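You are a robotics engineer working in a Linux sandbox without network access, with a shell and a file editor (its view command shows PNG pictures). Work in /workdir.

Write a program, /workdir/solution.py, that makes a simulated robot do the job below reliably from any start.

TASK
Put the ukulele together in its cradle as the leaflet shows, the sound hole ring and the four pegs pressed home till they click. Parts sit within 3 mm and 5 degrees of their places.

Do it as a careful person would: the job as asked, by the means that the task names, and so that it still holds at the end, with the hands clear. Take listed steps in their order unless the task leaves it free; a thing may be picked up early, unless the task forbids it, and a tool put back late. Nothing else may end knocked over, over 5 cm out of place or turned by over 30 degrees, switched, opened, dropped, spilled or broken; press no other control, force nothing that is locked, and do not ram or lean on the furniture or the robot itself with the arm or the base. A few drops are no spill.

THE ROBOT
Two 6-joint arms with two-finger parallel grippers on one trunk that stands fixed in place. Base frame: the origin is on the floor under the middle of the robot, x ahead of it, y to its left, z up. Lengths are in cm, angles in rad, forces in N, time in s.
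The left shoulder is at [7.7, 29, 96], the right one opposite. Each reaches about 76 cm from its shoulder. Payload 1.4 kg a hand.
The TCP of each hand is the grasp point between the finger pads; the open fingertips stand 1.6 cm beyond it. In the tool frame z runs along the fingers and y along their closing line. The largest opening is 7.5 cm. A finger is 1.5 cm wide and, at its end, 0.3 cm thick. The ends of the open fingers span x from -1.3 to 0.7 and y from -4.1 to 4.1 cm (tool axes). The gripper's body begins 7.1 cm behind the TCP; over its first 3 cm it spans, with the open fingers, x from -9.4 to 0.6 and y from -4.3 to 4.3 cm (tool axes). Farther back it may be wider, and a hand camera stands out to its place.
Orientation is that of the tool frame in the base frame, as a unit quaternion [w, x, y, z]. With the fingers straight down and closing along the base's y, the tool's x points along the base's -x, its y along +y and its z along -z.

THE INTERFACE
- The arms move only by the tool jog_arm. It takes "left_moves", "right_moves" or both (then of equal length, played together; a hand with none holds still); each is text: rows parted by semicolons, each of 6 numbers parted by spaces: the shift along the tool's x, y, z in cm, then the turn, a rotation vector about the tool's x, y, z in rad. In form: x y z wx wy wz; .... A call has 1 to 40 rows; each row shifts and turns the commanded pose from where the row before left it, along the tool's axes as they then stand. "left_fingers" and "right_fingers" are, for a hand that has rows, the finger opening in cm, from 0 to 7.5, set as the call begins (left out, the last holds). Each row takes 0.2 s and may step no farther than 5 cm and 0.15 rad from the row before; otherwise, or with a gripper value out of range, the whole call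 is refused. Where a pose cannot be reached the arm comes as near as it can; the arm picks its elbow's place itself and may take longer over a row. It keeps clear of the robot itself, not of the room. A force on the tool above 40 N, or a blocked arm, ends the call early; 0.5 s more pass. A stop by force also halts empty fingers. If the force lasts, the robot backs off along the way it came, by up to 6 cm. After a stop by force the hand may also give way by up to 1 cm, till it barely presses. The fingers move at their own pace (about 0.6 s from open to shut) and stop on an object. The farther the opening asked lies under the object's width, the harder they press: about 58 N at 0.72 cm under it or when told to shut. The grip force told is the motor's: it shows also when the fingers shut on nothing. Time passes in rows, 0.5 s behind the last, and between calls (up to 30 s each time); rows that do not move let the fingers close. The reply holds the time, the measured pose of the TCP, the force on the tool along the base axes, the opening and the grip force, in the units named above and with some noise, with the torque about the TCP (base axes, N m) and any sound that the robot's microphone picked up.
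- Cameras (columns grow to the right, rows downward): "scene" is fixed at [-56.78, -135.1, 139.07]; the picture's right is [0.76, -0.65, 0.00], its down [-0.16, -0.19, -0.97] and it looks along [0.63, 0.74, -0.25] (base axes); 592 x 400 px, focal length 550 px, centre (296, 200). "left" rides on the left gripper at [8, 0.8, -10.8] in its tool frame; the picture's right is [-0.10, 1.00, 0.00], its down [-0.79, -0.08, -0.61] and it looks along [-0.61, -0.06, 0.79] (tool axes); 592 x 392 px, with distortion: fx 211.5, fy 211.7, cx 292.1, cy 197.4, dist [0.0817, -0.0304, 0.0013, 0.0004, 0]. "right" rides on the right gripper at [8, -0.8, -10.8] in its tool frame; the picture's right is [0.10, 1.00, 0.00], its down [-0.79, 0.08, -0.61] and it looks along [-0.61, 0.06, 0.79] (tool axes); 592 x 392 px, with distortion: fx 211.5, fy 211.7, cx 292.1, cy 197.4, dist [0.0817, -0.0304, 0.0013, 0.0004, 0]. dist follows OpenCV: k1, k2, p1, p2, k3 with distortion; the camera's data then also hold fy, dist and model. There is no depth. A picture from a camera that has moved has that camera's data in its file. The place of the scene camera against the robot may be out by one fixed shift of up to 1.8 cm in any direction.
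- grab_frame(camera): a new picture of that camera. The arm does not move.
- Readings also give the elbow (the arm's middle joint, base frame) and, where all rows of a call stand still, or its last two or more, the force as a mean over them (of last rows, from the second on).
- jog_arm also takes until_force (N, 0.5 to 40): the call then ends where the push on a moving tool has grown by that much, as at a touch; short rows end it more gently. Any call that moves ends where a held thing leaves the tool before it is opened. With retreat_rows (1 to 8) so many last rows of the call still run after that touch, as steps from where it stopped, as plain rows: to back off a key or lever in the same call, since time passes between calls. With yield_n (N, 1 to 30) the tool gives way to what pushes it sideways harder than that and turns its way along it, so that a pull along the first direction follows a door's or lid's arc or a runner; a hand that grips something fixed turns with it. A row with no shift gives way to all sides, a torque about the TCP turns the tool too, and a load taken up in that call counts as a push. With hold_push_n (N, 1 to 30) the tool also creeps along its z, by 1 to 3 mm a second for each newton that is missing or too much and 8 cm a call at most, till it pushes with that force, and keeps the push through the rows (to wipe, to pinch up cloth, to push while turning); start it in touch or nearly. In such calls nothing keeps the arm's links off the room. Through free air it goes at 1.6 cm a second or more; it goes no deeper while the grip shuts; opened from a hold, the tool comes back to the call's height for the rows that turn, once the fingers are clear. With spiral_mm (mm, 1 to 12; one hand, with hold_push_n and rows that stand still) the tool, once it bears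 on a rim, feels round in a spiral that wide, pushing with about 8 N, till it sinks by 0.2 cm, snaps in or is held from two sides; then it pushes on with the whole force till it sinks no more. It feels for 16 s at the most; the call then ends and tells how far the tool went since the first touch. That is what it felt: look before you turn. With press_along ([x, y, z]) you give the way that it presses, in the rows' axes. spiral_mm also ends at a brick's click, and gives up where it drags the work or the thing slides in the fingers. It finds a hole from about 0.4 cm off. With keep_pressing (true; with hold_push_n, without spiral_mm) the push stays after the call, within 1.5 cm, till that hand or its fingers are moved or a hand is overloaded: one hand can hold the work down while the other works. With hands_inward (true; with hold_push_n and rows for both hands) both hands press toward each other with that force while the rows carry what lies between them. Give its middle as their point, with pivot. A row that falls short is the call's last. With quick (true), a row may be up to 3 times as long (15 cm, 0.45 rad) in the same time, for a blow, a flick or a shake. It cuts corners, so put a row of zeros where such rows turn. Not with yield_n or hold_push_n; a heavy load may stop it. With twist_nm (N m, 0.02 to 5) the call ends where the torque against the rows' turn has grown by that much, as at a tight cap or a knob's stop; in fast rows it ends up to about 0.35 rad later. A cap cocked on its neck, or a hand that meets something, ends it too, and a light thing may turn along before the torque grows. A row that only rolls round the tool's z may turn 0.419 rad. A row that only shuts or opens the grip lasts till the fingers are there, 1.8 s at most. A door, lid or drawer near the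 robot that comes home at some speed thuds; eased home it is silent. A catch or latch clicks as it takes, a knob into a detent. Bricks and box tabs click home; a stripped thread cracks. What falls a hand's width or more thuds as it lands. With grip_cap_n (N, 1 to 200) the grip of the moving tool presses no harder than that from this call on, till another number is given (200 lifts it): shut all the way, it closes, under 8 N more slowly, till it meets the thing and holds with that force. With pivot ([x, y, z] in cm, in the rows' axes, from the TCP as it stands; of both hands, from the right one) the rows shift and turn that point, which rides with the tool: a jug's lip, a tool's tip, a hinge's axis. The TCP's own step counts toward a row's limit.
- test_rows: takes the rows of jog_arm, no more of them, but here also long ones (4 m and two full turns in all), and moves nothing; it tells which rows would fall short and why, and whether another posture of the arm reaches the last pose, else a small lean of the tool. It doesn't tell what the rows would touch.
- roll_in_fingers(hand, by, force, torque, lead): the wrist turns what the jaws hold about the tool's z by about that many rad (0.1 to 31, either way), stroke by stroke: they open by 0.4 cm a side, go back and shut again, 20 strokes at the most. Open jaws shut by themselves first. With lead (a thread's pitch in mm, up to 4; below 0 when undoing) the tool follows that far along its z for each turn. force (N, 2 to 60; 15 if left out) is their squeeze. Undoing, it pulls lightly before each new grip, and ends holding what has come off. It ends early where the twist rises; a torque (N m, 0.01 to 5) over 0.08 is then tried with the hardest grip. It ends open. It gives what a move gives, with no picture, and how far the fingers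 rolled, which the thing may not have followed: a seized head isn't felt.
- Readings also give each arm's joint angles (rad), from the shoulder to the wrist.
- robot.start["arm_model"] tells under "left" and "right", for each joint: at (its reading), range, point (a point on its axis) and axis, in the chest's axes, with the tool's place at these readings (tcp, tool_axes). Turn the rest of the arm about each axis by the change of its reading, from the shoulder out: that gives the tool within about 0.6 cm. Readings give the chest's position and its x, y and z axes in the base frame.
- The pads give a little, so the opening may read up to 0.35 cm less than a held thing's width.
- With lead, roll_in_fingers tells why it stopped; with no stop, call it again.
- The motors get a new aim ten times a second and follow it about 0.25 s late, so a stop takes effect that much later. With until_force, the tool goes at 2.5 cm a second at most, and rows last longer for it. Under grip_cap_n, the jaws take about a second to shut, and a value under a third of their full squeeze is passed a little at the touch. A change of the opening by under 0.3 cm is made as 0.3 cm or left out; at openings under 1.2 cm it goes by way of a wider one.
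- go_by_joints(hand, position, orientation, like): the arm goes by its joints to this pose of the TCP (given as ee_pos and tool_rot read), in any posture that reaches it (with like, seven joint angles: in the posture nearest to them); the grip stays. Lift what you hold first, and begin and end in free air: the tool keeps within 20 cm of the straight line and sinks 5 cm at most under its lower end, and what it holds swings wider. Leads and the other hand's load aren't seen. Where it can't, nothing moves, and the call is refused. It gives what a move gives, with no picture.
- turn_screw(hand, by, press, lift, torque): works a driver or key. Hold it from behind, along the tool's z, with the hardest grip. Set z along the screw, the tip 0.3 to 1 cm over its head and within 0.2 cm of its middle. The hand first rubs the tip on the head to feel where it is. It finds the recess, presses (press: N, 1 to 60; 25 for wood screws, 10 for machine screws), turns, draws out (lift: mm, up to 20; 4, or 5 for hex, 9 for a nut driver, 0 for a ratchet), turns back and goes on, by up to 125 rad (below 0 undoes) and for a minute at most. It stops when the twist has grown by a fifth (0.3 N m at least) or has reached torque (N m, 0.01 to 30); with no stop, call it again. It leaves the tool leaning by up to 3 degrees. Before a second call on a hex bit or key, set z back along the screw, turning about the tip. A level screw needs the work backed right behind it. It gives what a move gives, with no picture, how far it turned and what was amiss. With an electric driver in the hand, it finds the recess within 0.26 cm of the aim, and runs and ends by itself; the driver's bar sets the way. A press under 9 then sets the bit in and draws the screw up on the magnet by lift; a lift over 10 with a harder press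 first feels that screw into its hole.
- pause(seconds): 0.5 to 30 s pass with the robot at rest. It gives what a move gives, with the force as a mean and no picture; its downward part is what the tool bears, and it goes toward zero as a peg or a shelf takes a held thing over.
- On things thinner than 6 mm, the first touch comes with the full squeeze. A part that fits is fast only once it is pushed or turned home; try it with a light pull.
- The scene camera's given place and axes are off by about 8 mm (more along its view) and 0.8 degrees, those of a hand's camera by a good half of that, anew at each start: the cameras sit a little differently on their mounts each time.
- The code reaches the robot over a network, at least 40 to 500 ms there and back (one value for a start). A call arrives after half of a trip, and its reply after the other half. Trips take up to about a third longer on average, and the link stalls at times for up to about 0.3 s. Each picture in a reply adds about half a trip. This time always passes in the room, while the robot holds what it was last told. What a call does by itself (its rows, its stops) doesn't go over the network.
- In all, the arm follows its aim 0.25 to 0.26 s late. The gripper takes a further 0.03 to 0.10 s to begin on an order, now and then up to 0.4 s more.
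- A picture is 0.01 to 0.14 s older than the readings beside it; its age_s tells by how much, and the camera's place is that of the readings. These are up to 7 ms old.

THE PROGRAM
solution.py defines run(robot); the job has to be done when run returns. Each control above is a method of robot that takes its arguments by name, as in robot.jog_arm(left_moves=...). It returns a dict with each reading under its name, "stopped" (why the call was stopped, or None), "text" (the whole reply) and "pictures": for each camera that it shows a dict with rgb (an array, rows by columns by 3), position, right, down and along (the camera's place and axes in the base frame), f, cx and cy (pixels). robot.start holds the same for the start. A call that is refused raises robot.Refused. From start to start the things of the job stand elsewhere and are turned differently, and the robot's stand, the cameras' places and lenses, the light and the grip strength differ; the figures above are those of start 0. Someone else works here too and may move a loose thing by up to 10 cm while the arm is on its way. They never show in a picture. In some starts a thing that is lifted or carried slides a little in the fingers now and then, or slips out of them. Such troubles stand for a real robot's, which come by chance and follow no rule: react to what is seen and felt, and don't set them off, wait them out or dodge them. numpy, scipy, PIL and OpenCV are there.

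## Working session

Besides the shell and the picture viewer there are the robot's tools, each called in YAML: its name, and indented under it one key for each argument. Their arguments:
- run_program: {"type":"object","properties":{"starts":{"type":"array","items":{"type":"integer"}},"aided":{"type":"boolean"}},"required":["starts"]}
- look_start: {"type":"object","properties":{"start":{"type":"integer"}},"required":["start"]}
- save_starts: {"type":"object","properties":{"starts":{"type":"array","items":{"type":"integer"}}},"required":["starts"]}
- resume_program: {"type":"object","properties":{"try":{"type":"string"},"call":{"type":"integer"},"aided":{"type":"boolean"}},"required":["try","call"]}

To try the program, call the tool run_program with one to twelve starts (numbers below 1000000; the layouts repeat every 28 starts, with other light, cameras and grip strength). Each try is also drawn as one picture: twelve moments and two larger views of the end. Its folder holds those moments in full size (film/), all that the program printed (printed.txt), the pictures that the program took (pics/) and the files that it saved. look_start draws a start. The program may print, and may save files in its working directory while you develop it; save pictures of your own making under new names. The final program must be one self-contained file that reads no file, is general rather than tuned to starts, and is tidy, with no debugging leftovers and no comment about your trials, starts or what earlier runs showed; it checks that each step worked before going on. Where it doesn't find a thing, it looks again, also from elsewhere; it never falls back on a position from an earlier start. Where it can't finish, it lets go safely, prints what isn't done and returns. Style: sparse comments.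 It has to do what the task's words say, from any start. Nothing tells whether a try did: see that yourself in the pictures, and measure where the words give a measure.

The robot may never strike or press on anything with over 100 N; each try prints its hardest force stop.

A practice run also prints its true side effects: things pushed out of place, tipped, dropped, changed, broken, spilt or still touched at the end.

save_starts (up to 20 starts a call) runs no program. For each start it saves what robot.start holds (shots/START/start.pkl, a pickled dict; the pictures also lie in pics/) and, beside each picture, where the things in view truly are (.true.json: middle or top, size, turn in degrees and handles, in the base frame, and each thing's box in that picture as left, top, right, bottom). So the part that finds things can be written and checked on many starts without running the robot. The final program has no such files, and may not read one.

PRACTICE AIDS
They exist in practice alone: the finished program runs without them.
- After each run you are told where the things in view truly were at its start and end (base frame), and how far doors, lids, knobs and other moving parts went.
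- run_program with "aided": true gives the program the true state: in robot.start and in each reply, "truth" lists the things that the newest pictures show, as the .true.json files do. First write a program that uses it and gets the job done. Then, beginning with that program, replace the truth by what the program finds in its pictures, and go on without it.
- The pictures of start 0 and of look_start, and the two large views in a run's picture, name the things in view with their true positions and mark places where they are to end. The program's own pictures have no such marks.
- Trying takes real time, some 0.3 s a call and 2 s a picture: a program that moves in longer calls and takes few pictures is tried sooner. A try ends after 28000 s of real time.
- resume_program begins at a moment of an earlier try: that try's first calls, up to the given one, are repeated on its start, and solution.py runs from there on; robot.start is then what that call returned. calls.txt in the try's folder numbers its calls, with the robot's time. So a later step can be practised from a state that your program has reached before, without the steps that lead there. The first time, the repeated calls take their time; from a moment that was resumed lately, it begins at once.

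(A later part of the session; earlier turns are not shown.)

```bash
cd /workdir/dev; cat src/i_hands.py
```

```text
# ---------------------------------------------------------------- handling

# Where a part is pressed on, how far the fingers are open for that, and the force.
PRESSES = dict(neck=((0, -.8, 0), 2, 6), fretboard=((0, -7, .56), 2, 5), nut=((0, 0, 1.1), 1.5, 3), ring=((0, 0, .32), 4.35, 18),
               bridge=((0, .6, .9), 2, 6), saddle=((0, 0, 1.1), 1.5, 3))
# Search patterns: places across a peg hole; sideways leans on a peg that catches.
POKES = ((0, 0), (0, .18), (0, -.18), (.2, .05), (-.2, .05), (.15, .32), (-.15, .32), (.2, -.25), (-.2, -.25))
WOBBLES = ((0, -.15), (0, .1), (.15, -.05), (-.15, -.05), (0, -.25), (0, 0))


class Fit:
    """A held part on its way into a seat."""

    def __init__(self, arm, seat, turn):
        self.arm, self.part, self.seat, self.turn = arm, arm.held, seat, turn

    @property
    def probes(self):
        return apply(self.part.T, self.seat.probes)

    def goal(self, short=0., off=0 * Z, twist=0.):
        """The tool's pose with the part so far short of its place, beside it and twisted."""
        twisted = turned_about(self.seat.probes.mean(0), rot(twist * Z))
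        return moved(self.seat.T @ self.turn @ twisted @ inv(self.part.T), off - short * self.seat.way)

    def left(self):
        return self.arm.short_of(self.goal(), self.probes, self.seat.way)

    def off(self):
        return (apply(self.arm.T, self.probes) - apply(self.goal(self.left()), self.probes)).mean(0)

    def hover(self, clearance, off=0 * Z, tolerance=.04, tries=8):
        self.arm.settle(self.goal(self.seat.entry + clearance, off), self.probes, self.seat.way, tolerance, tries)

    def advance(self, short, off, twist=0., **options):
        return self.arm.advance(self.goal(short, off, twist), self.probes, self.seat.way, **options)

    def touch_down(self, height, off):
        """Lowers the part lightly onto what lies about so high over its place."""
        self.hover(.4, off, .06)
        self.advance(height + .25, off, stride=.2, patience=1.)
        self.advance(-.3, off, stride=.2, patience=.5)
        return self.left()

    def twist(self, angles, until):
        """Turns the part to and fro under the load that it bears."""
        for a, b in zip(angles, angles[1:]):
            for start in np.arange(a, b, 1.5 * np.sign(b - a)):
                if until():
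                    return
                self.arm.follow([self.goal(twist=(start + k * np.sign(b - a) / 2) * DEG) for k in range(4)])
                log('  twist', start, self.left(), self.off(), truth(self.part)) #DEV

    def back_out(self, clearance):
        self.arm.relax()
        self.arm.line(moved(self.arm.T, (self.left() - self.seat.entry - clearance) * self.seat.way), .5)


class Hands(Scene):
    """The moves that touch things."""

    def take_hold(self, arm, T, width, name, on_floor=False):
        way = T[:3, 2]
        arm.exit = -3.5 * way
        arm.settle(backed(T, 1.6), FINGERTIPS, way, .08)
        if arm.advance(T, FINGERTIPS, way, stride=.45) and arm.short_of(T, FINGERTIPS, way) > .3:
            raise Trouble('the fingers met something beside the %s' % name)
        arm.relax()
        arm.settle(T, FINGERTIPS, 0 * way, .08, 5)
        if on_floor:
            arm.advance(T, FINGERTIPS, -Z, .4, .15, patience=.5)
        arm.grip(0)
        log('gripped', name, width, arm.opening, gap(T, arm.T) * (1, 1, 1, 57, 57, 57)) #DEV
        arm.relax()
        return width - .5 < arm.opening < width + .3

    def pick(self, arm, part, grasp):
        grasps = GRASPS[part.name]
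        G, span, planned = grasps.approach[grasp], grasps.span[grasp], part.T @ grasps.approach[grasp]
        self.travel(arm, backed(planned, HOVER), opening_for(span, GAP + .4))
        part.loosen(.3, 3)
        view = self.look(arm, part)
        if part.name == 'bridge':
            self.face(part, view)
        if part.name == 'ring':
            part.T = min((part.T @ turn for turn in SYMMETRIES['ring']), key=lambda T: norm(gap(planned, T @ G)[3:]))
        change = gap(planned, part.T @ G)
        if norm(change[:3]) > 1.2 or norm(change[3:]) > 10 * DEG:
            raise Trouble('the %s lies otherwise than planned' % part.name)
        part.tried.append((arm, grasp))
        arm.line(backed(part.T @ G, 2), opening=opening_for(span))
        self.look(arm, part)
        if not self.take_hold(arm, part.T @ G, grasps.width[grasp], part.name, grasps.up[grasp, 2] == 0):
            self.lose(part)
            raise Trouble('the %s was missed' % part.name)
        tip = pose(FINGERTIPS[0])
        slip = gap(tip, inv(arm.T) @ part.T @ G @ tip) * (1, 0, 1, 0, 1, 0)
        part.T, part.riding, part.flat, arm.held = tip @ step(slip) @ inv(grasps.T[grasp] @ tip), True, False, part
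        part.cov, part.not_at, part.handled, arm.exit = part.doubt(.04, 1.5), [], True, 3 * Z

    def lift(self, arm):
        arm.retreat(moved(arm.T, 2.8 * Z), .8)
        arm.exit = None
        self.look(arm, arm.held)

    def leave(self, arm):
        """Opens the fingers a little and draws them back."""
        arm.relax()
        T, part, arm.exit = arm.T, arm.held, -3.5 * arm.T[:3, 2]
        arm.grip(min(arm.opening + 1, 7.5))
        if part:
            part.T, part.riding, part.flat, arm.held = T @ part.T, False, False, None
            part.cov = part.doubt(.12, 2.5)
        arm.retreat(backed(arm.T, 2), .6)
        arm.retreat(moved(backed(arm.T, 2), Z), 1.5, max(arm.opening, 4))
        arm.exit = None

    def put_down(self, arm, spot):
        part = arm.held
        self.travel(arm, moved(spot @ inv(part.T), 2 * Z))
        if part.found:
            self.look(arm, part)
        arm.exit = 3 * Z
        arm.advance(spot @ inv(part.T), FINGERTIPS, -Z, .2, .35, patience=.6)
        self.leave(arm)
        if part.name != 'peg':
            d = gap(spot, part.T)
            part.T = moved(spot @ pose(turn=rot(d[5] * Z)), (part.place - apply(spot, part.middle)) * (1, 1, 0))
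            part.flat, part.cov = part.name != 'neck', part.doubt((.15, .15, .03), (.3, .3, 2.5))
        self.look(arm, part)

    def lay_aside(self, arm):
        space, part = self.space(), arm.held
        spots, cost = free_spots(part, space)
        tool = spots @ inv(part.T)
        cost = cost + strain(arm, [tool, backed(tool, 4)], [(space, moved(tool, .3 * Z), min(arm.opening + 1, 7.5))]).clip(0, 50)
        cost = cost + 50 * (leeway(arm.joints(tool)) < 0) + .03 * norm(tool[:, :3, 3] - arm.T[:3, 3])
        if not len(cost):
            raise Trouble('there is no room for the %s' % part.name)
        self.put_down(arm, spots[cost.argmin()])

    def insert(self, fit):
        """Brings the held part over its seat and feels it in."""
        arm, part, seat = fit.arm, fit.part, fit.seat
        feel = dict(neck=self.sink_neck, nut=self.slide_nut, ring=self.sink_ring).get(part.name, self.wipe_in)
        for attempt in range(4 if part.name == 'nut' else 7):
            if not attempt or part.name == 'fretboard':
                self.travel(arm, fit.goal(seat.entry + 1.5, -5.5 * X * (part.name == 'fretboard')))
                self.look(arm, part, *[self.neck] * (seat.carrier is self.neck))
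            if part.name == 'fretboard':
                arm.line(fit.goal(seat.entry + 1.2))
            arm.line(fit.goal(seat.entry + .45))
            fit.hover(.45, tolerance=.1, tries=4)
            self.look(arm, part, *[self.neck] * (part.name == 'nut'))
            arm.exit = (seat.entry + 1) * Z
            done = feel(fit, np.cross(self.random.normal(0, .025 * min(attempt, 4), 3), Z))
            log('insert', part.name, attempt, done, fit.left(), fit.off(), truth(part)) #DEV
            if done:
                return
            fit.back_out(.35)
        raise Trouble('the %s does not go in' % part.name)

    def sink_neck(self, fit, off):
        arm, seat = fit.arm, fit.seat
        fit.hover(.35, off)
        fit.advance(seat.entry - .6, off, steer_till=.4, patience=.45)
        arm.relax()
        self.look(arm, fit.part)
        if fit.left() < seat.entry - .3:
            arm.press(fit.goal(), apply(fit.part.T, seat.probes.mean(0) + 2 * Z), seat.way, 4, sway=1.3 * DEG)
        return fit.left() < .3

    def sink_ring(self, fit, off):
        fit.hover(.35, off)
        fit.advance(0, off, stride=.2, steer_till=.5, patience=.55)
        return fit.left() < .6

    def wipe_in(self, fit, off):
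        """Sets the part down beside its seat, which tells the rim's height, and wipes it to and fro till it drops."""
        arm, ahead = fit.arm, unit(fit.arm.T[:3, 0] * (-1, -1, 0))
        rim = fit.touch_down(fit.seat.entry, off - .55 * ahead)
        dropped = lambda: fit.left() < min(rim - .28, .25)
        for k, aside in enumerate((0, .09, -.09)):
            way = ahead * (-1) ** k
            T = fit.goal(0, off + .52 * way + aside * np.cross(Z, ahead))
            caught = arm.advance(T, fit.probes, way, stride=.13, patience=1.1, bearing=-Z, until=dropped)
            if caught or dropped():
                fit.advance(-.4, fit.off(), stride=.2, patience=.3)
                fit.twist((0, 4.5, -4.5, 0), dropped)
            log('wipe', k, caught, rim, fit.left(), fit.off(), truth(fit.part)) #DEV
            if dropped() or caught and k:
                break
        return dropped()

    def slide_nut(self, fit, off):
        """Sets the nut down on the head and slides it against the fretboard's end, where it drops into the groove."""
        arm, way = fit.arm, fit.seat.T[:3, 1]
        rim = fit.touch_down(.32, -.55 * way)
        caught = arm.advance(fit.goal(0, .75 * way), fit.probes, way, stride=.15, patience=1.1, bearing=-Z)
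        log('against', caught, rim, fit.left(), fit.off(), truth(fit.part)) #DEV
        if caught:
            fit.advance(-.4, fit.off(), stride=.2, patience=.3)
            fit.twist((0, 3, -3, 0), lambda: fit.left() < min(rim - .22, .15))
        return caught and fit.left() < .4 and abs(fit.off() @ way) < .55

    def thread(self, fit):
        """Finds the hole with the peg's tip."""
        arm, part, seat = fit.arm, fit.part, fit.seat
        self.look(arm, part, self.neck)
        for y, z in POKES:
            fit.hover(1.5, tolerance=.1, tries=4)
            self.look(arm, part, self.neck)
            fit.hover(1.3, y * Y + z * Z, .07)
            arm.exit = -(seat.entry + 1) * seat.way
            fit.advance(seat.entry - 2.2, y * Y + z * Z, patience=.6)
            arm.relax()
            self.look(arm, part, self.neck)
            log('insert peg', y, z, fit.left(), fit.off(), seat.misfit(self.placed(arm)), truth(part)) #DEV
            if seat.holds(self.placed(arm)):
                return
            fit.back_out(1.5)
        raise Trouble('the peg does not go in')

    def start_peg(self, fit, started):
        """Works the held peg in as far as it goes lightly."""
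        arm, part, seat = fit.arm, fit.part, fit.seat
        if not started:
            self.travel(arm, fit.goal(seat.entry + 2))
            self.thread(fit)
        arm.exit = None
        for k, (y, z) in enumerate(WOBBLES * 2):
            if k % 3 == 0:
                if k:
                    arm.relax()
                    self.look(arm, part, self.neck)
                line = fit.off()
            if fit.left() < 2.3:
                break
            fit.advance(2.1, line + y * Y + z * Z, patience=.6)
            log('wobble', y, z, fit.left(), fit.off(), truth(part)) #DEV
        arm.press(fit.goal(0, fit.off()), part.T[:3, 3], seat.way, 2.5, stride=.5)

    def squeeze_peg(self, part, seat):
        """Presses a started peg home between the fingers: one on its button, the other in the slot of the head."""
        span = lambda: BUTTON_TO_SLOT - seat.misfit(part)[0]
        free = lambda: min(.5, (7.5 - span()) / 2)
        holds = list(itertools.product((1, -1), np.arange(-45, 46, 7.5), (0, .3, -.3)))
        poses, space, options = np.array([seat.T @ vice(*hold, span(), free()) for hold in holds]), self.space(part), []
        for arm in self.arms:
            cost = strain(arm, [poses, backed(poses, 3)], [(space, poses, span() + 2 * free())])
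            cost += [(lean / 45) ** 2 + abs(aside) for _, lean, aside in holds]
            options.append((cost.min(), arm, holds[cost.argmin()]))
        cost, arm, hold = min(options, key=lambda option: option[0])
        log('SQUEEZE', cost, arm.name, hold, span()) #DEV
        if np.isinf(cost):
            raise Trouble('the peg cannot be pressed home')
        tool = lambda *width: seat.T @ vice(*hold, *width)
        self.travel(arm, backed(tool(span(), free()), 3), span() + 2 * free())
        self.look(arm, part, self.neck)
        arm.line(backed(tool(span(), free()), 1.4), opening=span() + 2 * free())
        self.look(arm, part, self.neck)
        T, tips = tool(span(), free()), np.outer((-1, 1), arm.opening / 2 * Y) + FINGERTIPS
        arm.exit, arm.heard, way = -3.5 * T[:3, 2], '', T[:3, 2]
        arm.settle(backed(T, 1.2), tips, way, .08, 5)
        arm.advance(backed(T, .3), tips, way, patience=1.)
        arm.advance(T, tips, way, .25, .15, patience=.4)
        arm.relax()
        if arm.short_of(T, tips, way) > .35:
            raise Trouble('the finger does not go into the slot')
        width, stuck = span(), 0
        arm.grip(width - .1)
        while not arm.clicked() and stuck < 4:
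            before, onward = arm.opening, np.clip(arm.opening - .3, BUTTON_TO_SLOT, width)
            rocks = [tool(onward) @ turned_about(FINGERTIPS[0], rot(1.5 * DEG * rot(a * np.pi / 4 * Y) @ X)) for a in range(9 * (stuck > 0))]
            arm.follow([tool(width), *rocks, tool(onward)], before - .5, 2)
            width, stuck = onward, stuck + 1 if arm.opening > before - .1 else 0
            log('  squeeze', arm.opening, stuck, gap(tool(arm.opening + .1), arm.T) * (1, 1, 1, 57, 57, 57), truth(part)) #DEV
            if arm.opening < BUTTON_TO_SLOT - .5:
                break
        seat.clicked = arm.clicked()
        log('PEG', seat.clicked, truth(part)) #DEV
        part.T = moved(part.T, np.clip(span() - arm.opening - .1, 0, span() - BUTTON_TO_SLOT) * seat.way)
        self.leave(arm)
        return arm

    @staticmethod
    def placed(arm):
        part = copy.copy(arm.held)
        part.T = arm.T @ part.T
        return part

    def touch(self, arms, place, opening, alone=True):
        """Sets the fingertips of one of the arms on a place; returns the arm and its pose."""
        space, options = self.space(), []
        for arm in arms:
            turns = np.array([leaning(a * DEG, lean * DEG) for a in range(0, 360, 10) for lean in (8, 16, 24, 32, 40, 46, 52)])
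            poses = np.array([pose(place() - R @ TIP, R) for R in turns])
            cost = strain(arm, [moved(poses, -1.5 * Z), moved(poses, 3 * Z)], [(space, moved(poses, .9 * Z), opening)])
            outward = unit((place() - shoulder(arm.side) - arm.errors[:3]) * (1, 1, 0))
            cost += 1.5 * (1 + turns[:, 2, 2]) + 2 * (1 + unit(turns[:, :, 0] * (1, 1, 0)) @ outward)
            options.append((cost.min() + .02 * norm(place() - arm.T[:3, 3]), arm, turns[cost.argmin()]))
        cost, arm, R = min(options, key=lambda option: option[0])
        if np.isinf(cost):
            raise Trouble('a place cannot be pressed on')
        log('touch', arm.name, cost, R[:, 2]) #DEV
        self.travel(arm, pose(place() + 2.2 * Z - R @ TIP, R), opening, alone)
        self.look(arm)
        T, arm.exit = pose(place() - R @ TIP, R), 3.5 * Z
        arm.settle(moved(T, .9 * Z), TIP[None], -Z, .08, 4)
        arm.advance(T, TIP[None], -Z, 3, .3, patience=.5)
        return arm, T

    def withdraw(self, arm, opening=None):
        arm.relax()
        if arm.exit is not None:
            shift, arm.exit = arm.exit, None
            arm.retreat(moved(arm.T, shift), opening=opening)

    def press_down(self, part, seat):
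        spot, opening, limit = PRESSES[part.name]
        self.arms[0].heard = self.arms[1].heard = ''
        arm, T = self.touch(self.arms, lambda: apply(part.T, spot), opening)
        if not arm.clicked():
            arm.press(T, TIP, -Z, limit, 1.5)
        self.withdraw(arm, 5)
        seat.clicked = seat.kind == 'ring' and arm.clicked()
        return arm

    def pinch(self, parts, chosen, shift=(0, 0, 0), room=GAP):
        """Grips one of some fitted parts where it sits, by the easiest of the chosen grasps, shifted in the part's axes."""
        grasps, options = GRASPS[parts[0].name], []
        for part, arm in itertools.product(parts, self.arms):
            cost = grasps.cost[chosen] + strain_lying(arm, grasps, chosen, part.T, self.space(part))
            options.append((cost.min(), arm, part, chosen[cost.argmin()]))
        cost, arm, part, k = min(options, key=lambda option: option[0])
        if np.isinf(cost):
            raise Trouble('the %s cannot be reached' % part.name)
        tool = lambda: part.T @ moved(grasps.T[k], shift)
        self.travel(arm, backed(tool(), 3), opening_for(grasps.width[k], room))
        self.look(arm, self.neck)
        if not self.take_hold(arm, tool(), grasps.width[k], part.name):
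            raise Trouble('the %s was missed' % part.name)
        return arm, part

    def centre_nut(self, nut, seat):
        """Pinches the nut together with the neck, which makes their sides flush."""
        nut.move_to(seat.T)
        seat.carrier.riders.append(nut)
        try:
            arm, _ = self.pinch([nut], np.flatnonzero(GRASPS['nut'].final & (GRASPS['nut'].width > 3)), (0, .35, -.55), 1.3)
        finally:
            seat.carrier.riders.remove(nut)
        self.leave(arm)
        return arm

    def haul(self, shifts):
        """Slides the board along x with both hands, each by its own shift. The world frame goes with the board."""
        space, holds = self.space(), {}
        for arm, shift in zip(self.arms, shifts):
            cost, *hold = plan_haul(arm, shift, space)
            log('HAUL', arm.name, shift, cost, apply(hold[0], TIP), np.arccos(-hold[0][2, 2]) / DEG) #DEV
            if np.isfinite(cost):
                holds[arm] = shift, *hold
        if len(holds) < 2:
            raise Trouble('the board cannot be held')
        for arm, (_, T, width) in holds.items():
            self.park(arm)
        for arm, (_, T, width) in holds.items():
            self.travel(arm, backed(T, 3), opening_for(width), alone=False)
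            self.look(arm)
            if not self.take_hold(arm, T, width, 'board'):
                raise Trouble('the board was missed')
        ends = lambda: np.array([apply(arm.T, TIP) for arm in self.arms]) * (1, 1, 0)
        before, way = ends(), np.sign(sum(shifts)) * X
        left = {arm: shift * way[0] for arm, (shift, _, _) in holds.items()}
        pushes = {arm: arm.pushes(moved(arm.T, left[arm] * way), TIP, way, 1.2, rise=.4 * (way[0] < 0)) for arm in holds}
        try:
            for arm in self.arms * 40:
                if left[arm] > max(0, left[arm.partner] - 2):
                    force, left[arm] = next(pushes[arm])
                    if force > 16:
                        break
        finally:
            for arm in self.arms:
                arm.relax()
            after = ends()
            turn = np.cross(unit(before[0] - before[1]), unit(after[0] - after[1]))
            self.rebase(pose(before.mean(0), rot(-turn)) @ pose(-after.mean(0)))
        for arm in self.arms:
            self.leave(arm)
        for arm in self.arms:
            self.look(arm)
            log('HAULED', self.table.T[:2, 3], rotvec(self.table.T[:3, :3])[2] / DEG, arm.errors[:3], truth(self.body)) #DEV

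    def rebase(self, M):
        for arm in self.arms:
            arm.errors = arm.rebased(M)
            arm.unlearn()
        self.table.T, self.views = M @ self.table.T, []
        for part in self.standing():
            if part.floor() == TABLE_Z:
                part.T = M @ part.T
                part.loosen(.5, 2)
            elif part.points[:, 2].min() < -.4:
                self.lose(part)
```

```bash
cd /workdir/dev; cat src/j_job.py src/d_arm.py
```

```text
# ---------------------------------------------------------------- the job

NEAR = (54, 48.5)  # how far before the base the body's middle line may lie, at the left and at the right hand
CLICKING = ('ring', 'peg')


class Job(Hands):
    def __init__(self, robot):
        super().__init__(robot)
        self.located, self.hauls = set(), 0
        self.seats = seats_of(self.body, self.neck, self.named('bridge'))

    def survey(self):
        for arm in self.arms:
            if arm not in self.located:
                self.station(arm.partner, *PARK)
                self.locate(arm)
                self.located.add(arm)
        for place in (0, -47, 0), (1, 21, 0):
            self.glance(place)
        for part in self.parts:
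            if not part.found:
                self.find(part, 6 if part.name == 'saddle' else 14)
                log('FOUND', part.name, part.found, part.place) #DEV

    def need(self, part):
        if not part.found and not self.find(part):
            raise Trouble('the %s was not found' % part.name)

    def move(self, part, seat, later=None):
        """Picks a part up and brings it to a better spot, or into its seat; then it returns the arm."""
        route = plan(self.arms, part, seat, self.space(part), later)
        if np.isinf(route.cost):
            part.loosen(.5, 5)
            self.look_at(part.place, part)
            raise Trouble('the %s cannot be taken' % part.name)
        arm, G = route.arm, GRASPS[part.name].T[route.grasp] #DEV
        log('ROUTE', part.name, route.cost, arm.name, 'lean/tilt', np.arcsin(G[2, :2]) / DEG, G[:3, 3], part.place, isinstance(route.target, tuple) or route.target[:3, 3]) #DEV
        arm, started = route.arm, part.name == 'peg' and seat.holds(part)
        turn = seat.turn_of(part.T)
        self.pick(arm, part, route.grasp)
        if not started:
            self.lift(arm)
            if not isinstance(route.target, tuple):
                self.put_down(arm, route.target)
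                part.tried = []
                return None
            turn = route.target[1]
        arm.heard = ''
        if part.name == 'peg':
            self.start_peg(Fit(arm, seat, turn), started)
        else:
            self.insert(Fit(arm, seat, turn))
        seat.clicked = part.name in CLICKING and arm.clicked()
        self.leave(arm)
        return self.centre_nut(part, seat) if part.name == 'nut' else arm

    def clear_away(self, in_the_way, later):
        for part in self.parts:
            for _ in range(3):
                if part.last_seen is not None:
                    self.need(part)
                if part.found and not part.seat and in_the_way(part):
                    self.move(part, next(seat for seat in self.seats if seat.kind == part.name), later)

    def bring_near(self):
        """Draws the board to where the hands reach the whole neck from above."""
        shifts = [min(near + arm.errors[0], 0) for arm, near in zip(self.arms, NEAR)]
        if shifts[1] > -1.3 or self.hauls > 3:
            return
        later = [copy.copy(arm) for arm in self.arms]
        for arm, shift in zip(later, shifts):
            arm.errors = arm.rebased(pose(-shift * X))
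        self.clear_away(lambda part: part.place[0] < -21.5 or (part.points < (-22, 99, -.3)).all(1).any(), later)
        self.hauls += 1
        self.haul(shifts)
        if NEAR[1] + self.arms[1].errors[0] < -1.3:
            raise Trouble('the board is still far off')

    def clear_neck_rest(self):
        under = lambda part: part is not self.neck and (abs(part.points[:, :2] - (0, -27)) < (2.8, 15)).all(1).any()
        self.clear_away(under, self.arms)

    def work_on(self, part, seat):
        """Presses or centres a part that has started into its seat, twice at most; else moves it."""
        self.need(part)
        started = seat.holds(part) and (seat.kind != 'peg' or seat.misfit(part)[0] > -2.6)
        seat.presses = seat.presses + 1 if started and seat.presses < 2 else 0
        if not seat.presses:
            return self.move(part, seat)
        if seat.kind == 'peg':
            return self.squeeze_peg(part, seat)
        if seat.kind == 'nut' and abs(seat.misfit(part)[0]) > HOME['nut'][0]:
            return self.centre_nut(part, seat)
        return self.press_down(part, seat)

    def fill(self, seat):
        loose = [part for part in self.parts if part.name == seat.kind and not part.seat]
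        for _ in range(6):
            part = min(loose, key=lambda part: (not part.found, not seat.holds(part), part.place[0]))
            if not seat.clicked:
                arm = self.work_on(part, seat)
                if not arm:
                    continue
            log('RELEASED', part.name, seat.clicked, truth(part)) #DEV
            if seat.clicked or part is self.neck or seat.kind in HOME and self.confirm(part, seat):
                part.seat, seat.part, seat.presses, part.found, part.tried = seat, part, 0, True, []
                if part is self.neck:
                    self.look(arm, part)
                else:
                    part.move_to(seat.T)
                    seat.carrier.riders.append(part)
                return
            if seat.kind in CLICKING:
                self.look(arm, part, *[self.neck] * (seat.carrier is self.neck))
        raise Trouble('the %s is not home' % seat.kind)

    def confirm(self, part, seat):
        """Whether a part is home, by a picture from above and one from the side, and two more in case of doubt."""
        riders, focus = seat.carrier.riders, [self.neck] * (seat.carrier is self.neck)
        for _ in range(2):
            part.move_to(seat.T)
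            part.flat, part.cov, seen = False, part.doubt(.3, 8), True
            for along in (None, unit(X - .45 * Z)):
                seat.carrier.riders, part.mute = riders + [part] * (part not in riders), True
                try:
                    view = self.look_at(part.place, *focus, nearest=13, along=along)
                finally:
                    seat.carrier.riders, part.mute = riders, False
                things = self.fixtures + self.standing() + hand_things(view.opening)
                share, count = view.fit(things, [part], (6, 3, 2), part.group(), 2)[part]
                there, shown = presence(view, things, part)
                log('CONFIRM', part.name, share, int(count), there, shown, unit(part.place - (view.T @ view.mount)[:3, 3]), norm(part.place - (view.T @ view.mount)[:3, 3]), seat.misfit(part), gap(seat.T, part.T)[3:] / DEG, truth(part)) #DEV
                snap(view, things) #DEV
                seen = seen and share > .5 and there > .4
            if seen and seat.holds(part, HOME):
                part.move_to(seat.T)
                return True
            if seen and seat.holds(part):
                return False
        if not seen:
            self.lose(part)
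        return False

    def inspect(self):
        """Looks at the parts that only lie in their seats, and takes any that has moved as loose again."""
        for seat in self.seats[1:]:
            if seat.part and seat.kind not in CLICKING and not self.confirm(seat.part, seat):
                for part in seat.part.group():
                    part.seat.carrier.riders.remove(part)
                    part.seat.part, part.seat = None, None

    def askew(self):
        """The angle between the neck and the body."""
        self.look_at((0, -14, TOP), self.body, self.neck, nearest=27)
        log('ASKEW', gap(self.seats[0].T, self.neck.T) * (1, 1, 1, 57, 57, 57), gap(np.eye(4), self.body.T) * (1, 1, 1, 57, 57, 57), truth(self.neck)) #DEV
        return gap(self.seats[0].T, self.neck.T)[5]

    def straighten(self):
        """The joint has play: swings the head by a peg till the neck is in line with the body."""
        for _ in range(5):
            angle = self.askew()
            if abs(angle) < .3 * DEG:
                return
            arm, part = self.pinch([seat.part for seat in self.seats[6:8]], np.flatnonzero(GRASPS['peg'].final))
            shift = angle * (part.place[1] - self.neck.T[1, 3]) * X
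            arm.advance(moved(arm.T, shift), FINGERTIPS, unit(shift), 0, .2, patience=2)
            self.neck.move_to(self.neck.T @ pose(turn=rot(-angle * Z)))
            self.leave(arm)
        raise Trouble('the neck stays askew')

    def put_back(self):
        for _ in range(3):
            shifts = [apply(self.table.T, (0, y, 0))[0] for y in (20, -33)]
            if max(shifts) < 2.5:
                return
            self.haul(np.maximum(shifts, 0))

    def recover(self):
        """Gets both hands clear and empty."""
        for arm in self.arms:
            part = arm.held
            if part:
                arm.grip(0)
            if part and arm.opening < .08 and not (part.name == 'saddle' and part.found):
                self.lose(part)
                part.T, part.riding, arm.held = arm.T @ part.T, False, None
            if arm.held and arm.exit is None and any(seat.holds(self.placed(arm)) for seat in self.seats[6:] if part.name == 'peg'):
                self.leave(arm)
            if not arm.held and arm.exit is not None:
                arm.relax()
                arm.grip(min(arm.opening + 1, 7.5))
            self.withdraw(arm)
        for arm in self.arms:
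            if arm.held:
                self.lay_aside(arm)
            if arm.mismatches > 1:
                self.park(arm.partner)
                self.park(arm)
                arm.unlearn()
                self.locate(arm)

    def attempt(self, step, *arguments, tries=8):
        for k in range(tries):
            try:
                if k:
                    self.recover()
                step(*arguments)
                checkpoint(self) #DEV
                return
            except (Trouble, self.robot.Refused) as trouble:
                log('TROUBLE', step.__name__, trouble) #DEV
                reason = trouble
        raise Trouble(reason)

    def assemble(self):
        self.attempt(self.survey)
        self.attempt(self.bring_near)
        if not self.neck.seat:
            self.attempt(self.clear_neck_rest)
        for _ in range(3):
            for seat in self.seats:
                if not seat.part:
                    self.attempt(self.fill, seat, tries=10)
            self.attempt(self.straighten)
            self.attempt(self.inspect)
            if all(seat.part for seat in self.seats):
                return

    def finish(self):
        self.recover()
        self.put_back()
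        if all(seat.part for seat in self.seats):
            self.straighten()

    def rest(self):
        self.recover()
        for arm in self.arms:
            self.park(arm)


def run(robot):
    job = Job(robot)
    for phase in (job.assemble, lambda: job.attempt(job.finish, tries=4), lambda: job.attempt(job.rest, tries=3)):
        try:
            phase()
        except Trouble as trouble:
            print('Gave up:', trouble)
    missing = [seat.kind for seat in job.seats if not seat.part]
    print('Not fitted: ' + ', '.join(missing) if missing else 'The ukulele is put together.')
# ---------------------------------------------------------------- arms

LINKS, ELBOW_SET, TOOL = np.array([26.39, 25.22, 7.38]), .2407, np.array([4.4, 0, 16.63])
LIMITS = np.array([(-2.583, 1.17), (-1.535, 2.059), (ELBOW_SET, 3.054), (-1.535, 1.535), (.035, 3.106), (-2.059, 2.059)])
STIFFNESS = np.array([8000, 8000, 8000, 1000, 1000, 1000])  # N cm per rad
FRICTION = np.array([5.5, 12, 4.5, 4, 4.5, 5]) / 1000  # rad by which a joint trails its command
PLAY = np.array([1.2, 1.5, 2, 4.5, 4.5, 3]) / 1000
SWIVEL, BACKLASH = np.eye(6)[0], .0027
SIDES = dict(left=1, right=-1)


class Trouble(Exception):
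    """A step went wrong; the job looks anew and tries again."""


def shoulder(side):
    return np.array([6, 30 * side, 95.98])


def forward(side, q):
    swivel, pitch = rot(-side * q[0] * Z), np.cumsum(q[1:4]) - (0, ELBOW_SET, 0)
    wrist = shoulder(side) + swivel @ (2 + LINKS @ np.sin(pitch), 0, LINKS @ np.cos(pitch))
    R = swivel @ rot(pitch[2] * Y) @ rot(-side * (q[4] - np.pi / 2) * X) @ rot(-side * q[5] * Z)
    return pose(wrist + R @ TOOL, R)


def backward(side, T):
    """Joint angles for one or many tool poses; the elbow is straight where a pose is too far."""
    R = T[..., :3, :3]
    x, y, z = np.moveaxis(T[..., :3, 3] - R @ TOOL - shoulder(side), -1, 0)
    swivel = np.arctan2(y, x)
    c, s = np.cos(swivel)[..., None], np.sin(swivel)[..., None]
    out, across = c * R[..., 0, :] + s * R[..., 1, :], c * R[..., 1, :] - s * R[..., 0, :]
    pitch = (np.arctan2(out[..., 2], R[..., 2, 2]) + np.pi / 2) % (2 * np.pi) - np.pi / 2
    r, z = np.hypot(x, y) - 2 - LINKS[2] * np.sin(pitch), z - LINKS[2] * np.cos(pitch)
    a, b = LINKS[:2]
    bend = np.arccos(np.clip((r * r + z * z - a * a - b * b) / (2 * a * b), -1, 1))
    lift = np.arctan2(r, z) - np.arctan2(b * np.sin(bend), a + b * np.cos(bend))
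    return np.stack([-side * swivel, lift, bend + ELBOW_SET, pitch - lift - bend - ELBOW_SET,
                     np.pi / 2 + side * np.arcsin(np.clip(across[..., 2], -1, 1)),
                     -side * np.arctan2(across[..., 0], across[..., 1])], -1)


def leeway(q):
    """How far, in rad, the nearest joint is from its limit; the elbow has to stay a little bent."""
    return np.minimum(q - LIMITS[:, 0] - (0, 0, .2, 0, 0, 0), LIMITS[:, 1] - q).min(-1)


def jacobian(function, x):
    T = function(x)
    return np.array([gap(T, function(x + 1e-5 * e)) for e in np.eye(len(x))]).T / 1e-5


def leaning(heading, lean):
    """The tool's turn with the camera behind the fingers, which lean forward from straight down."""
    return rot(heading * Z) @ rot(-lean * Y) @ np.diag([-1., 1, -1])


def camera_pose(picture):
    axes = Rotation.from_matrix(np.array([picture['right'], picture['down'], picture['along']]).T)
    return pose(picture['position'], axes.as_matrix())


def eased(count):
    return (1 - np.cos(np.arange(1, count + 1) * np.pi / count)) / 2


class Arm:
    """One arm. Its true pose is the read one plus errors that are learnt from every picture:
    the base's place, joint offsets, the tool's seat, the swivel's backlash and the joints' momentary play.

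    `aim` holds the joint angles that the present command would give in free air;
    `exit`, while the hand is at work, the shift that takes it clear.
    """

    def __init__(self, robot, name):
        self.robot, self.name, self.side = robot, name, SIDES[name]
        self.errors = np.r_[-59, -13, -74.9, np.zeros(19)]
        self.cov = np.diag(np.r_[10, 10, .6, .02, .02, .02, .07, .05, .05, [.1] * 3, [.008] * 3, .001, PLAY] ** 2)
        self.swivel = self.slack = 0
        self.read(robot.start)
        self.aim, self.lead, self.held, self.heard = self.q, np.zeros(6), None, ''
        self.exit, self.mismatches, self.partner = None, 0, None
        self.mount = inv(forward(self.side, self.q - BACKLASH * self.slack * SWIVEL)) @ camera_pose(robot.start['pictures'][name])

    def read(self, reply):
        self.opening = reply[self.name + '_opening']
        q = np.delete(reply[self.name + '_joint angles'], 2)
        J = jacobian(lambda q: pose(forward(self.side, q)[:3, 3]), q)[:3]
        q += J.T @ np.linalg.solve(J @ J.T + 200 * np.eye(3), reply[self.name + '_ee_pos'] - forward(self.side, q)[:3, 3])
        self.slack = np.clip(self.slack - (q[0] - self.swivel) / max(BACKLASH + self.errors[15], .0005), -1, 1)
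        self.swivel, self.q = q[0], q + BACKLASH * self.slack * SWIVEL

    def offsets(self, errors):
        return errors[3:9] + errors[15] * self.slack * SWIVEL + errors[16:]

    def pose_at(self, q, errors=None):
        e = self.errors if errors is None else errors
        return moved(forward(self.side, q + self.offsets(e)) @ step(e[9:15]), e[:3])

    @property
    def T(self):
        return self.pose_at(self.q)

    def joints(self, T):
        T = T @ inv(step(self.errors[9:15]))
        T[..., :3, 3] -= self.errors[:3]
        q = backward(self.side, T)
        return np.where(q[..., 2:3] > ELBOW_SET, q - self.offsets(self.errors), q)

    def doubt(self):
        H = jacobian(lambda e: self.pose_at(self.q, e), self.errors)
        return H, H @ self.cov @ H.T

    def learn(self, T, cov):
        self.errors[16:] = 0
        H, before = self.doubt()
        before = before + spread(.003, .01)
        for _ in range(4):
            self.errors = self.errors + self.cov @ H.T @ np.linalg.solve(before, gap(self.T, T))
        after = self.cov - self.cov @ H.T @ np.linalg.solve(before + cov + spread(.05, .1), H @ self.cov)
        self.cov[:16, :16] = after[:16, :16]

    def rebased(self, M):
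        """The errors for a world frame whose points are M times the present ones."""
        errors, place = self.errors.copy(), shoulder(self.side) + self.errors[:3]
        errors[:3] += apply(M, place) - place
        errors[3] -= self.side * rotvec(M[:3, :3])[2]
        return errors

    def unlearn(self):
        self.cov[:4, :4] += np.diag([1.2, 1.2, .1, .025]) ** 2

    def steps(self, a, b):
        """Tool poses from joint angles a to b, each within one row of the last."""
        d = gap(forward(self.side, a), forward(self.side, b))
        if norm(d[:3]) < 4.5 and norm(d[3:]) < .14:
            return [forward(self.side, b)]
        return self.steps(a, (a + b) / 2) + self.steps((a + b) / 2, b)

    def send(self, commands, opening, rest):
        commands = np.clip(commands, LIMITS[:, 0] + .005, LIMITS[:, 1] - .005)
        poses = [forward(self.side, commands[0])] + [T for a, b in zip(commands, commands[1:]) for T in self.steps(a, b)]
        rows = [gap(A, B) for A, B in zip(poses, poses[1:])] + [np.zeros(6)] * rest
        fingers = {} if opening is None else {self.name + '_fingers': float(np.clip(opening, 0, 7.5))}
        for k in range(0, len(rows), 40):
            text = ';'.join(' '.join('%.5f' % n for n in row) for row in rows[k:k + 40])
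            reply = self.robot.jog_arm(**{self.name + '_moves': text}, **fingers)
            self.read(reply)
            self.heard += reply['text'].lower()
            [log('    !', l) for l in reply['text'].split('\n') if not l.strip().startswith(('left_', 'right_', 'time_s', 'chest', 'left joints allow', 'right joints allow', 'stops so far', 'head pan', 'truth'))] #DEV
            if reply['stopped'] or 'as far as the arm can' in reply['text']:
                for arm in (self, self.partner) if reply['stopped'] else (self,):
                    arm.read(reply)
                    arm.aim, arm.lead = arm.q, np.zeros(6)
                if "robot's body" in reply['text']:
                    self.exit = np.array([4, 2 * self.side, 1.])
                raise Trouble('the %s arm was stopped: %s' % (self.name, reply['stopped'] or 'out of reach'))

    def drive(self, path, opening=None, rest=1, loaded=False):
        """Follows joint angles, leading each joint by its friction."""
        start, commands = self.q, [self.aim + self.lead]
        for q in path:
            self.lead = np.clip(self.lead + 3 * (q - self.aim), -FRICTION, FRICTION)
            self.aim = q
            commands.append(q + self.lead)
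        self.send(commands, opening, rest)
        if not loaded:
            moved = ((self.q - start) * np.sign(self.lead) > .002) & (abs(self.lead) > .9 * FRICTION)
            self.lead = np.where(moved, self.lead, np.clip(self.lead + self.aim - self.q, -FRICTION, FRICTION))
            self.aim = self.q

    def swing(self, q, opening=None):
        d = gap(self.T, self.pose_at(q))
        count = 2 + int(max(norm(d[:3]) / 2.5, norm(d[3:]) / .085, abs(q - self.q).max() / .085))
        self.drive(self.aim + eased(count)[:, None] * (q - self.aim), opening, rest=2)

    def line(self, T, pace=1., opening=None, loaded=False):
        start = self.pose_at(self.aim)
        d = gap(start, T)
        count = 1 + int(max(norm(d[:3]) / pace, norm(d[3:]) / (.05 * pace)))
        path = self.joints(np.array([start @ step(share * d) for share in eased(count)]))
        if leeway(path[-1]) < -.15:
            raise Trouble('a pose is out of reach of the %s arm' % self.name)
        self.drive(path, opening, loaded=loaded)

    def retreat(self, T, pace=1., opening=None):
        """Goes to a pose, or as much nearer to the shoulder as the reach demands."""
        inward = unit((shoulder(self.side) + self.errors[:3] - T[:3, 3]) * (1, 1, 0))
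        options = np.array([moved(T, d * inward) for d in (0, .5, 1, 1.5, 2, 3, 4)])
        self.line(options[np.minimum(leeway(self.joints(options)), -.1).argmax()], pace, opening)

    def follow(self, poses, opening=None, rest=1):
        """Moves as from the first pose through the others, and keeps whatever load the tool bears."""
        q = self.joints(np.array(poses))
        self.drive(self.aim + q[1:] - q[0], opening, rest, loaded=True)

    def miss(self, T, points, way):
        """How far points of the tool are from where pose T wants them; less counts along the way."""
        off = apply(self.T, points) - apply(T, points)
        return max(norm(off - .7 * np.outer(off @ way, way)).max(), 4 * norm(gap(T, self.T)[3:]))

    def settle(self, T, points, way, tolerance, tries=8):
        for k in range(tries):
            if self.miss(T, points, way) < tolerance * (1 + k / tries):
                return
            self.line(T)

    def grip(self, opening):
        self.drive([], opening, rest=2, loaded=True)

    def short_of(self, T, points, way):
        return np.mean((apply(T, points) - apply(self.T, points)) @ way)

    def advance(self, T, points, way, beyond=0., stride=.25, steer_till=-9., patience=.9, bearing=0 * Z, until=lambda: False):
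        """Goes along the way to pose T in small steps, steering sideways until it is `steer_till` short.

        Ends `beyond` past T, or where the tool has stood still while its command went on by `patience`.
        A push along `bearing` is left as it is. Returns whether the tool was held back.
        """
        mark, stalled = self.short_of(T, points, way), 0
        while True:
            T = moved(T, -self.short_of(T, points, bearing) * bearing)
            left = self.short_of(T, points, way)
            log('  adv', left, stalled, (apply(self.T, points) - apply(moved(T, -left * way), points)).mean(0), apply(self.T, points).mean(0), gap(T, self.T)[3:] / DEG, truth(self.held)) #DEV
            if left < mark - .12:
                mark, stalled = left, 0
            if left < .04 - beyond or stalled > patience or until():
                return stalled > patience
            onward = min(stride, max(left + beyond, .15))
            stalled += onward
            here, ahead = self.joints(np.array([moved(T, -d * way) for d in (left, left - onward)]))
            self.drive([self.aim + ahead - here + .8 * (here - self.q) * (left > steer_till)], loaded=True)

    def pushes(self, T, point, way, stride, sway=0., rise=0.):
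        """Pushes a point of the tool along the way toward pose T; yields after each step the force and the distance left.

        What the tool falls short of each step turns into force. The soft joints are commanded ahead by what
        that force bends them, so the push stays straight. `sway` rocks the tool about the point when it sticks,
        and `rise` is the share of the force that is added upward.
        """
        line = lambda left, tilt=0 * Z: moved(T, -left * way) @ turned_about(point, rot(T[:3, :3].T @ tilt))
        left, force = self.short_of(T, point[None], way), 0
        offset, side = self.q - self.joints(line(left)), unit(np.cross(way, (1, 1, 0)))
        while True:
            J = jacobian(lambda q: pose(apply(self.pose_at(q), point)), self.q)[:3]
            bend = J.T @ (way + rise * Z) / STIFFNESS
            tilts = [sway * rot(a * way) @ side for a in np.arange(9) * np.pi / 4 if sway and force > 2.5] + [0 * Z]
            self.drive(self.joints(np.array([line(left - stride, tilt) for tilt in tilts])) + offset + force * bend, loaded=True)
            before, left = left, self.short_of(T, point[None], way)
            force = max(force + (stride - before + left) / (way @ J @ (J.T @ way / STIFFNESS)), 0)
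            log('  press', self.name[0], force, left, apply(self.T, point) - apply(line(left), point), T[:3, :3] @ gap(T, self.T)[3:] / DEG, truth(self.held)) #DEV
            yield force, left

    def press(self, T, point, way, limit, beyond=.3, stride=.4, sway=0.):
        """Pushes till the point is `beyond` pose T, meets `limit` N or clicks."""
        self.heard = ''
        for force, left in self.pushes(T, point, way, stride, sway):
            if force > limit or left < -beyond or self.clicked():
                return

    def clicked(self):
        return 'snap' in self.heard or 'click' in self.heard

    def relax(self):
        while abs(self.aim - self.q).max() > .04:
            self.drive(np.linspace(self.aim, self.q, 4)[1:], loaded=True)
        self.drive([self.q])
TRUTH = {} #DEV
def truth(part): #DEV
    t = sorted([t for t in TRUTH.get('now', []) if part and t['name'].endswith(part.name)], key=lambda t: -t['centre'][2])[:1] + [t for t in TRUTH.get('now', []) if t['name'].endswith(TRUTH.get('also', ('?',)))] #DEV
    return ' '.join('T%s y%s t%s' % (t['centre'], t['yaw'], t['tilt']) for t in t) #DEV
```

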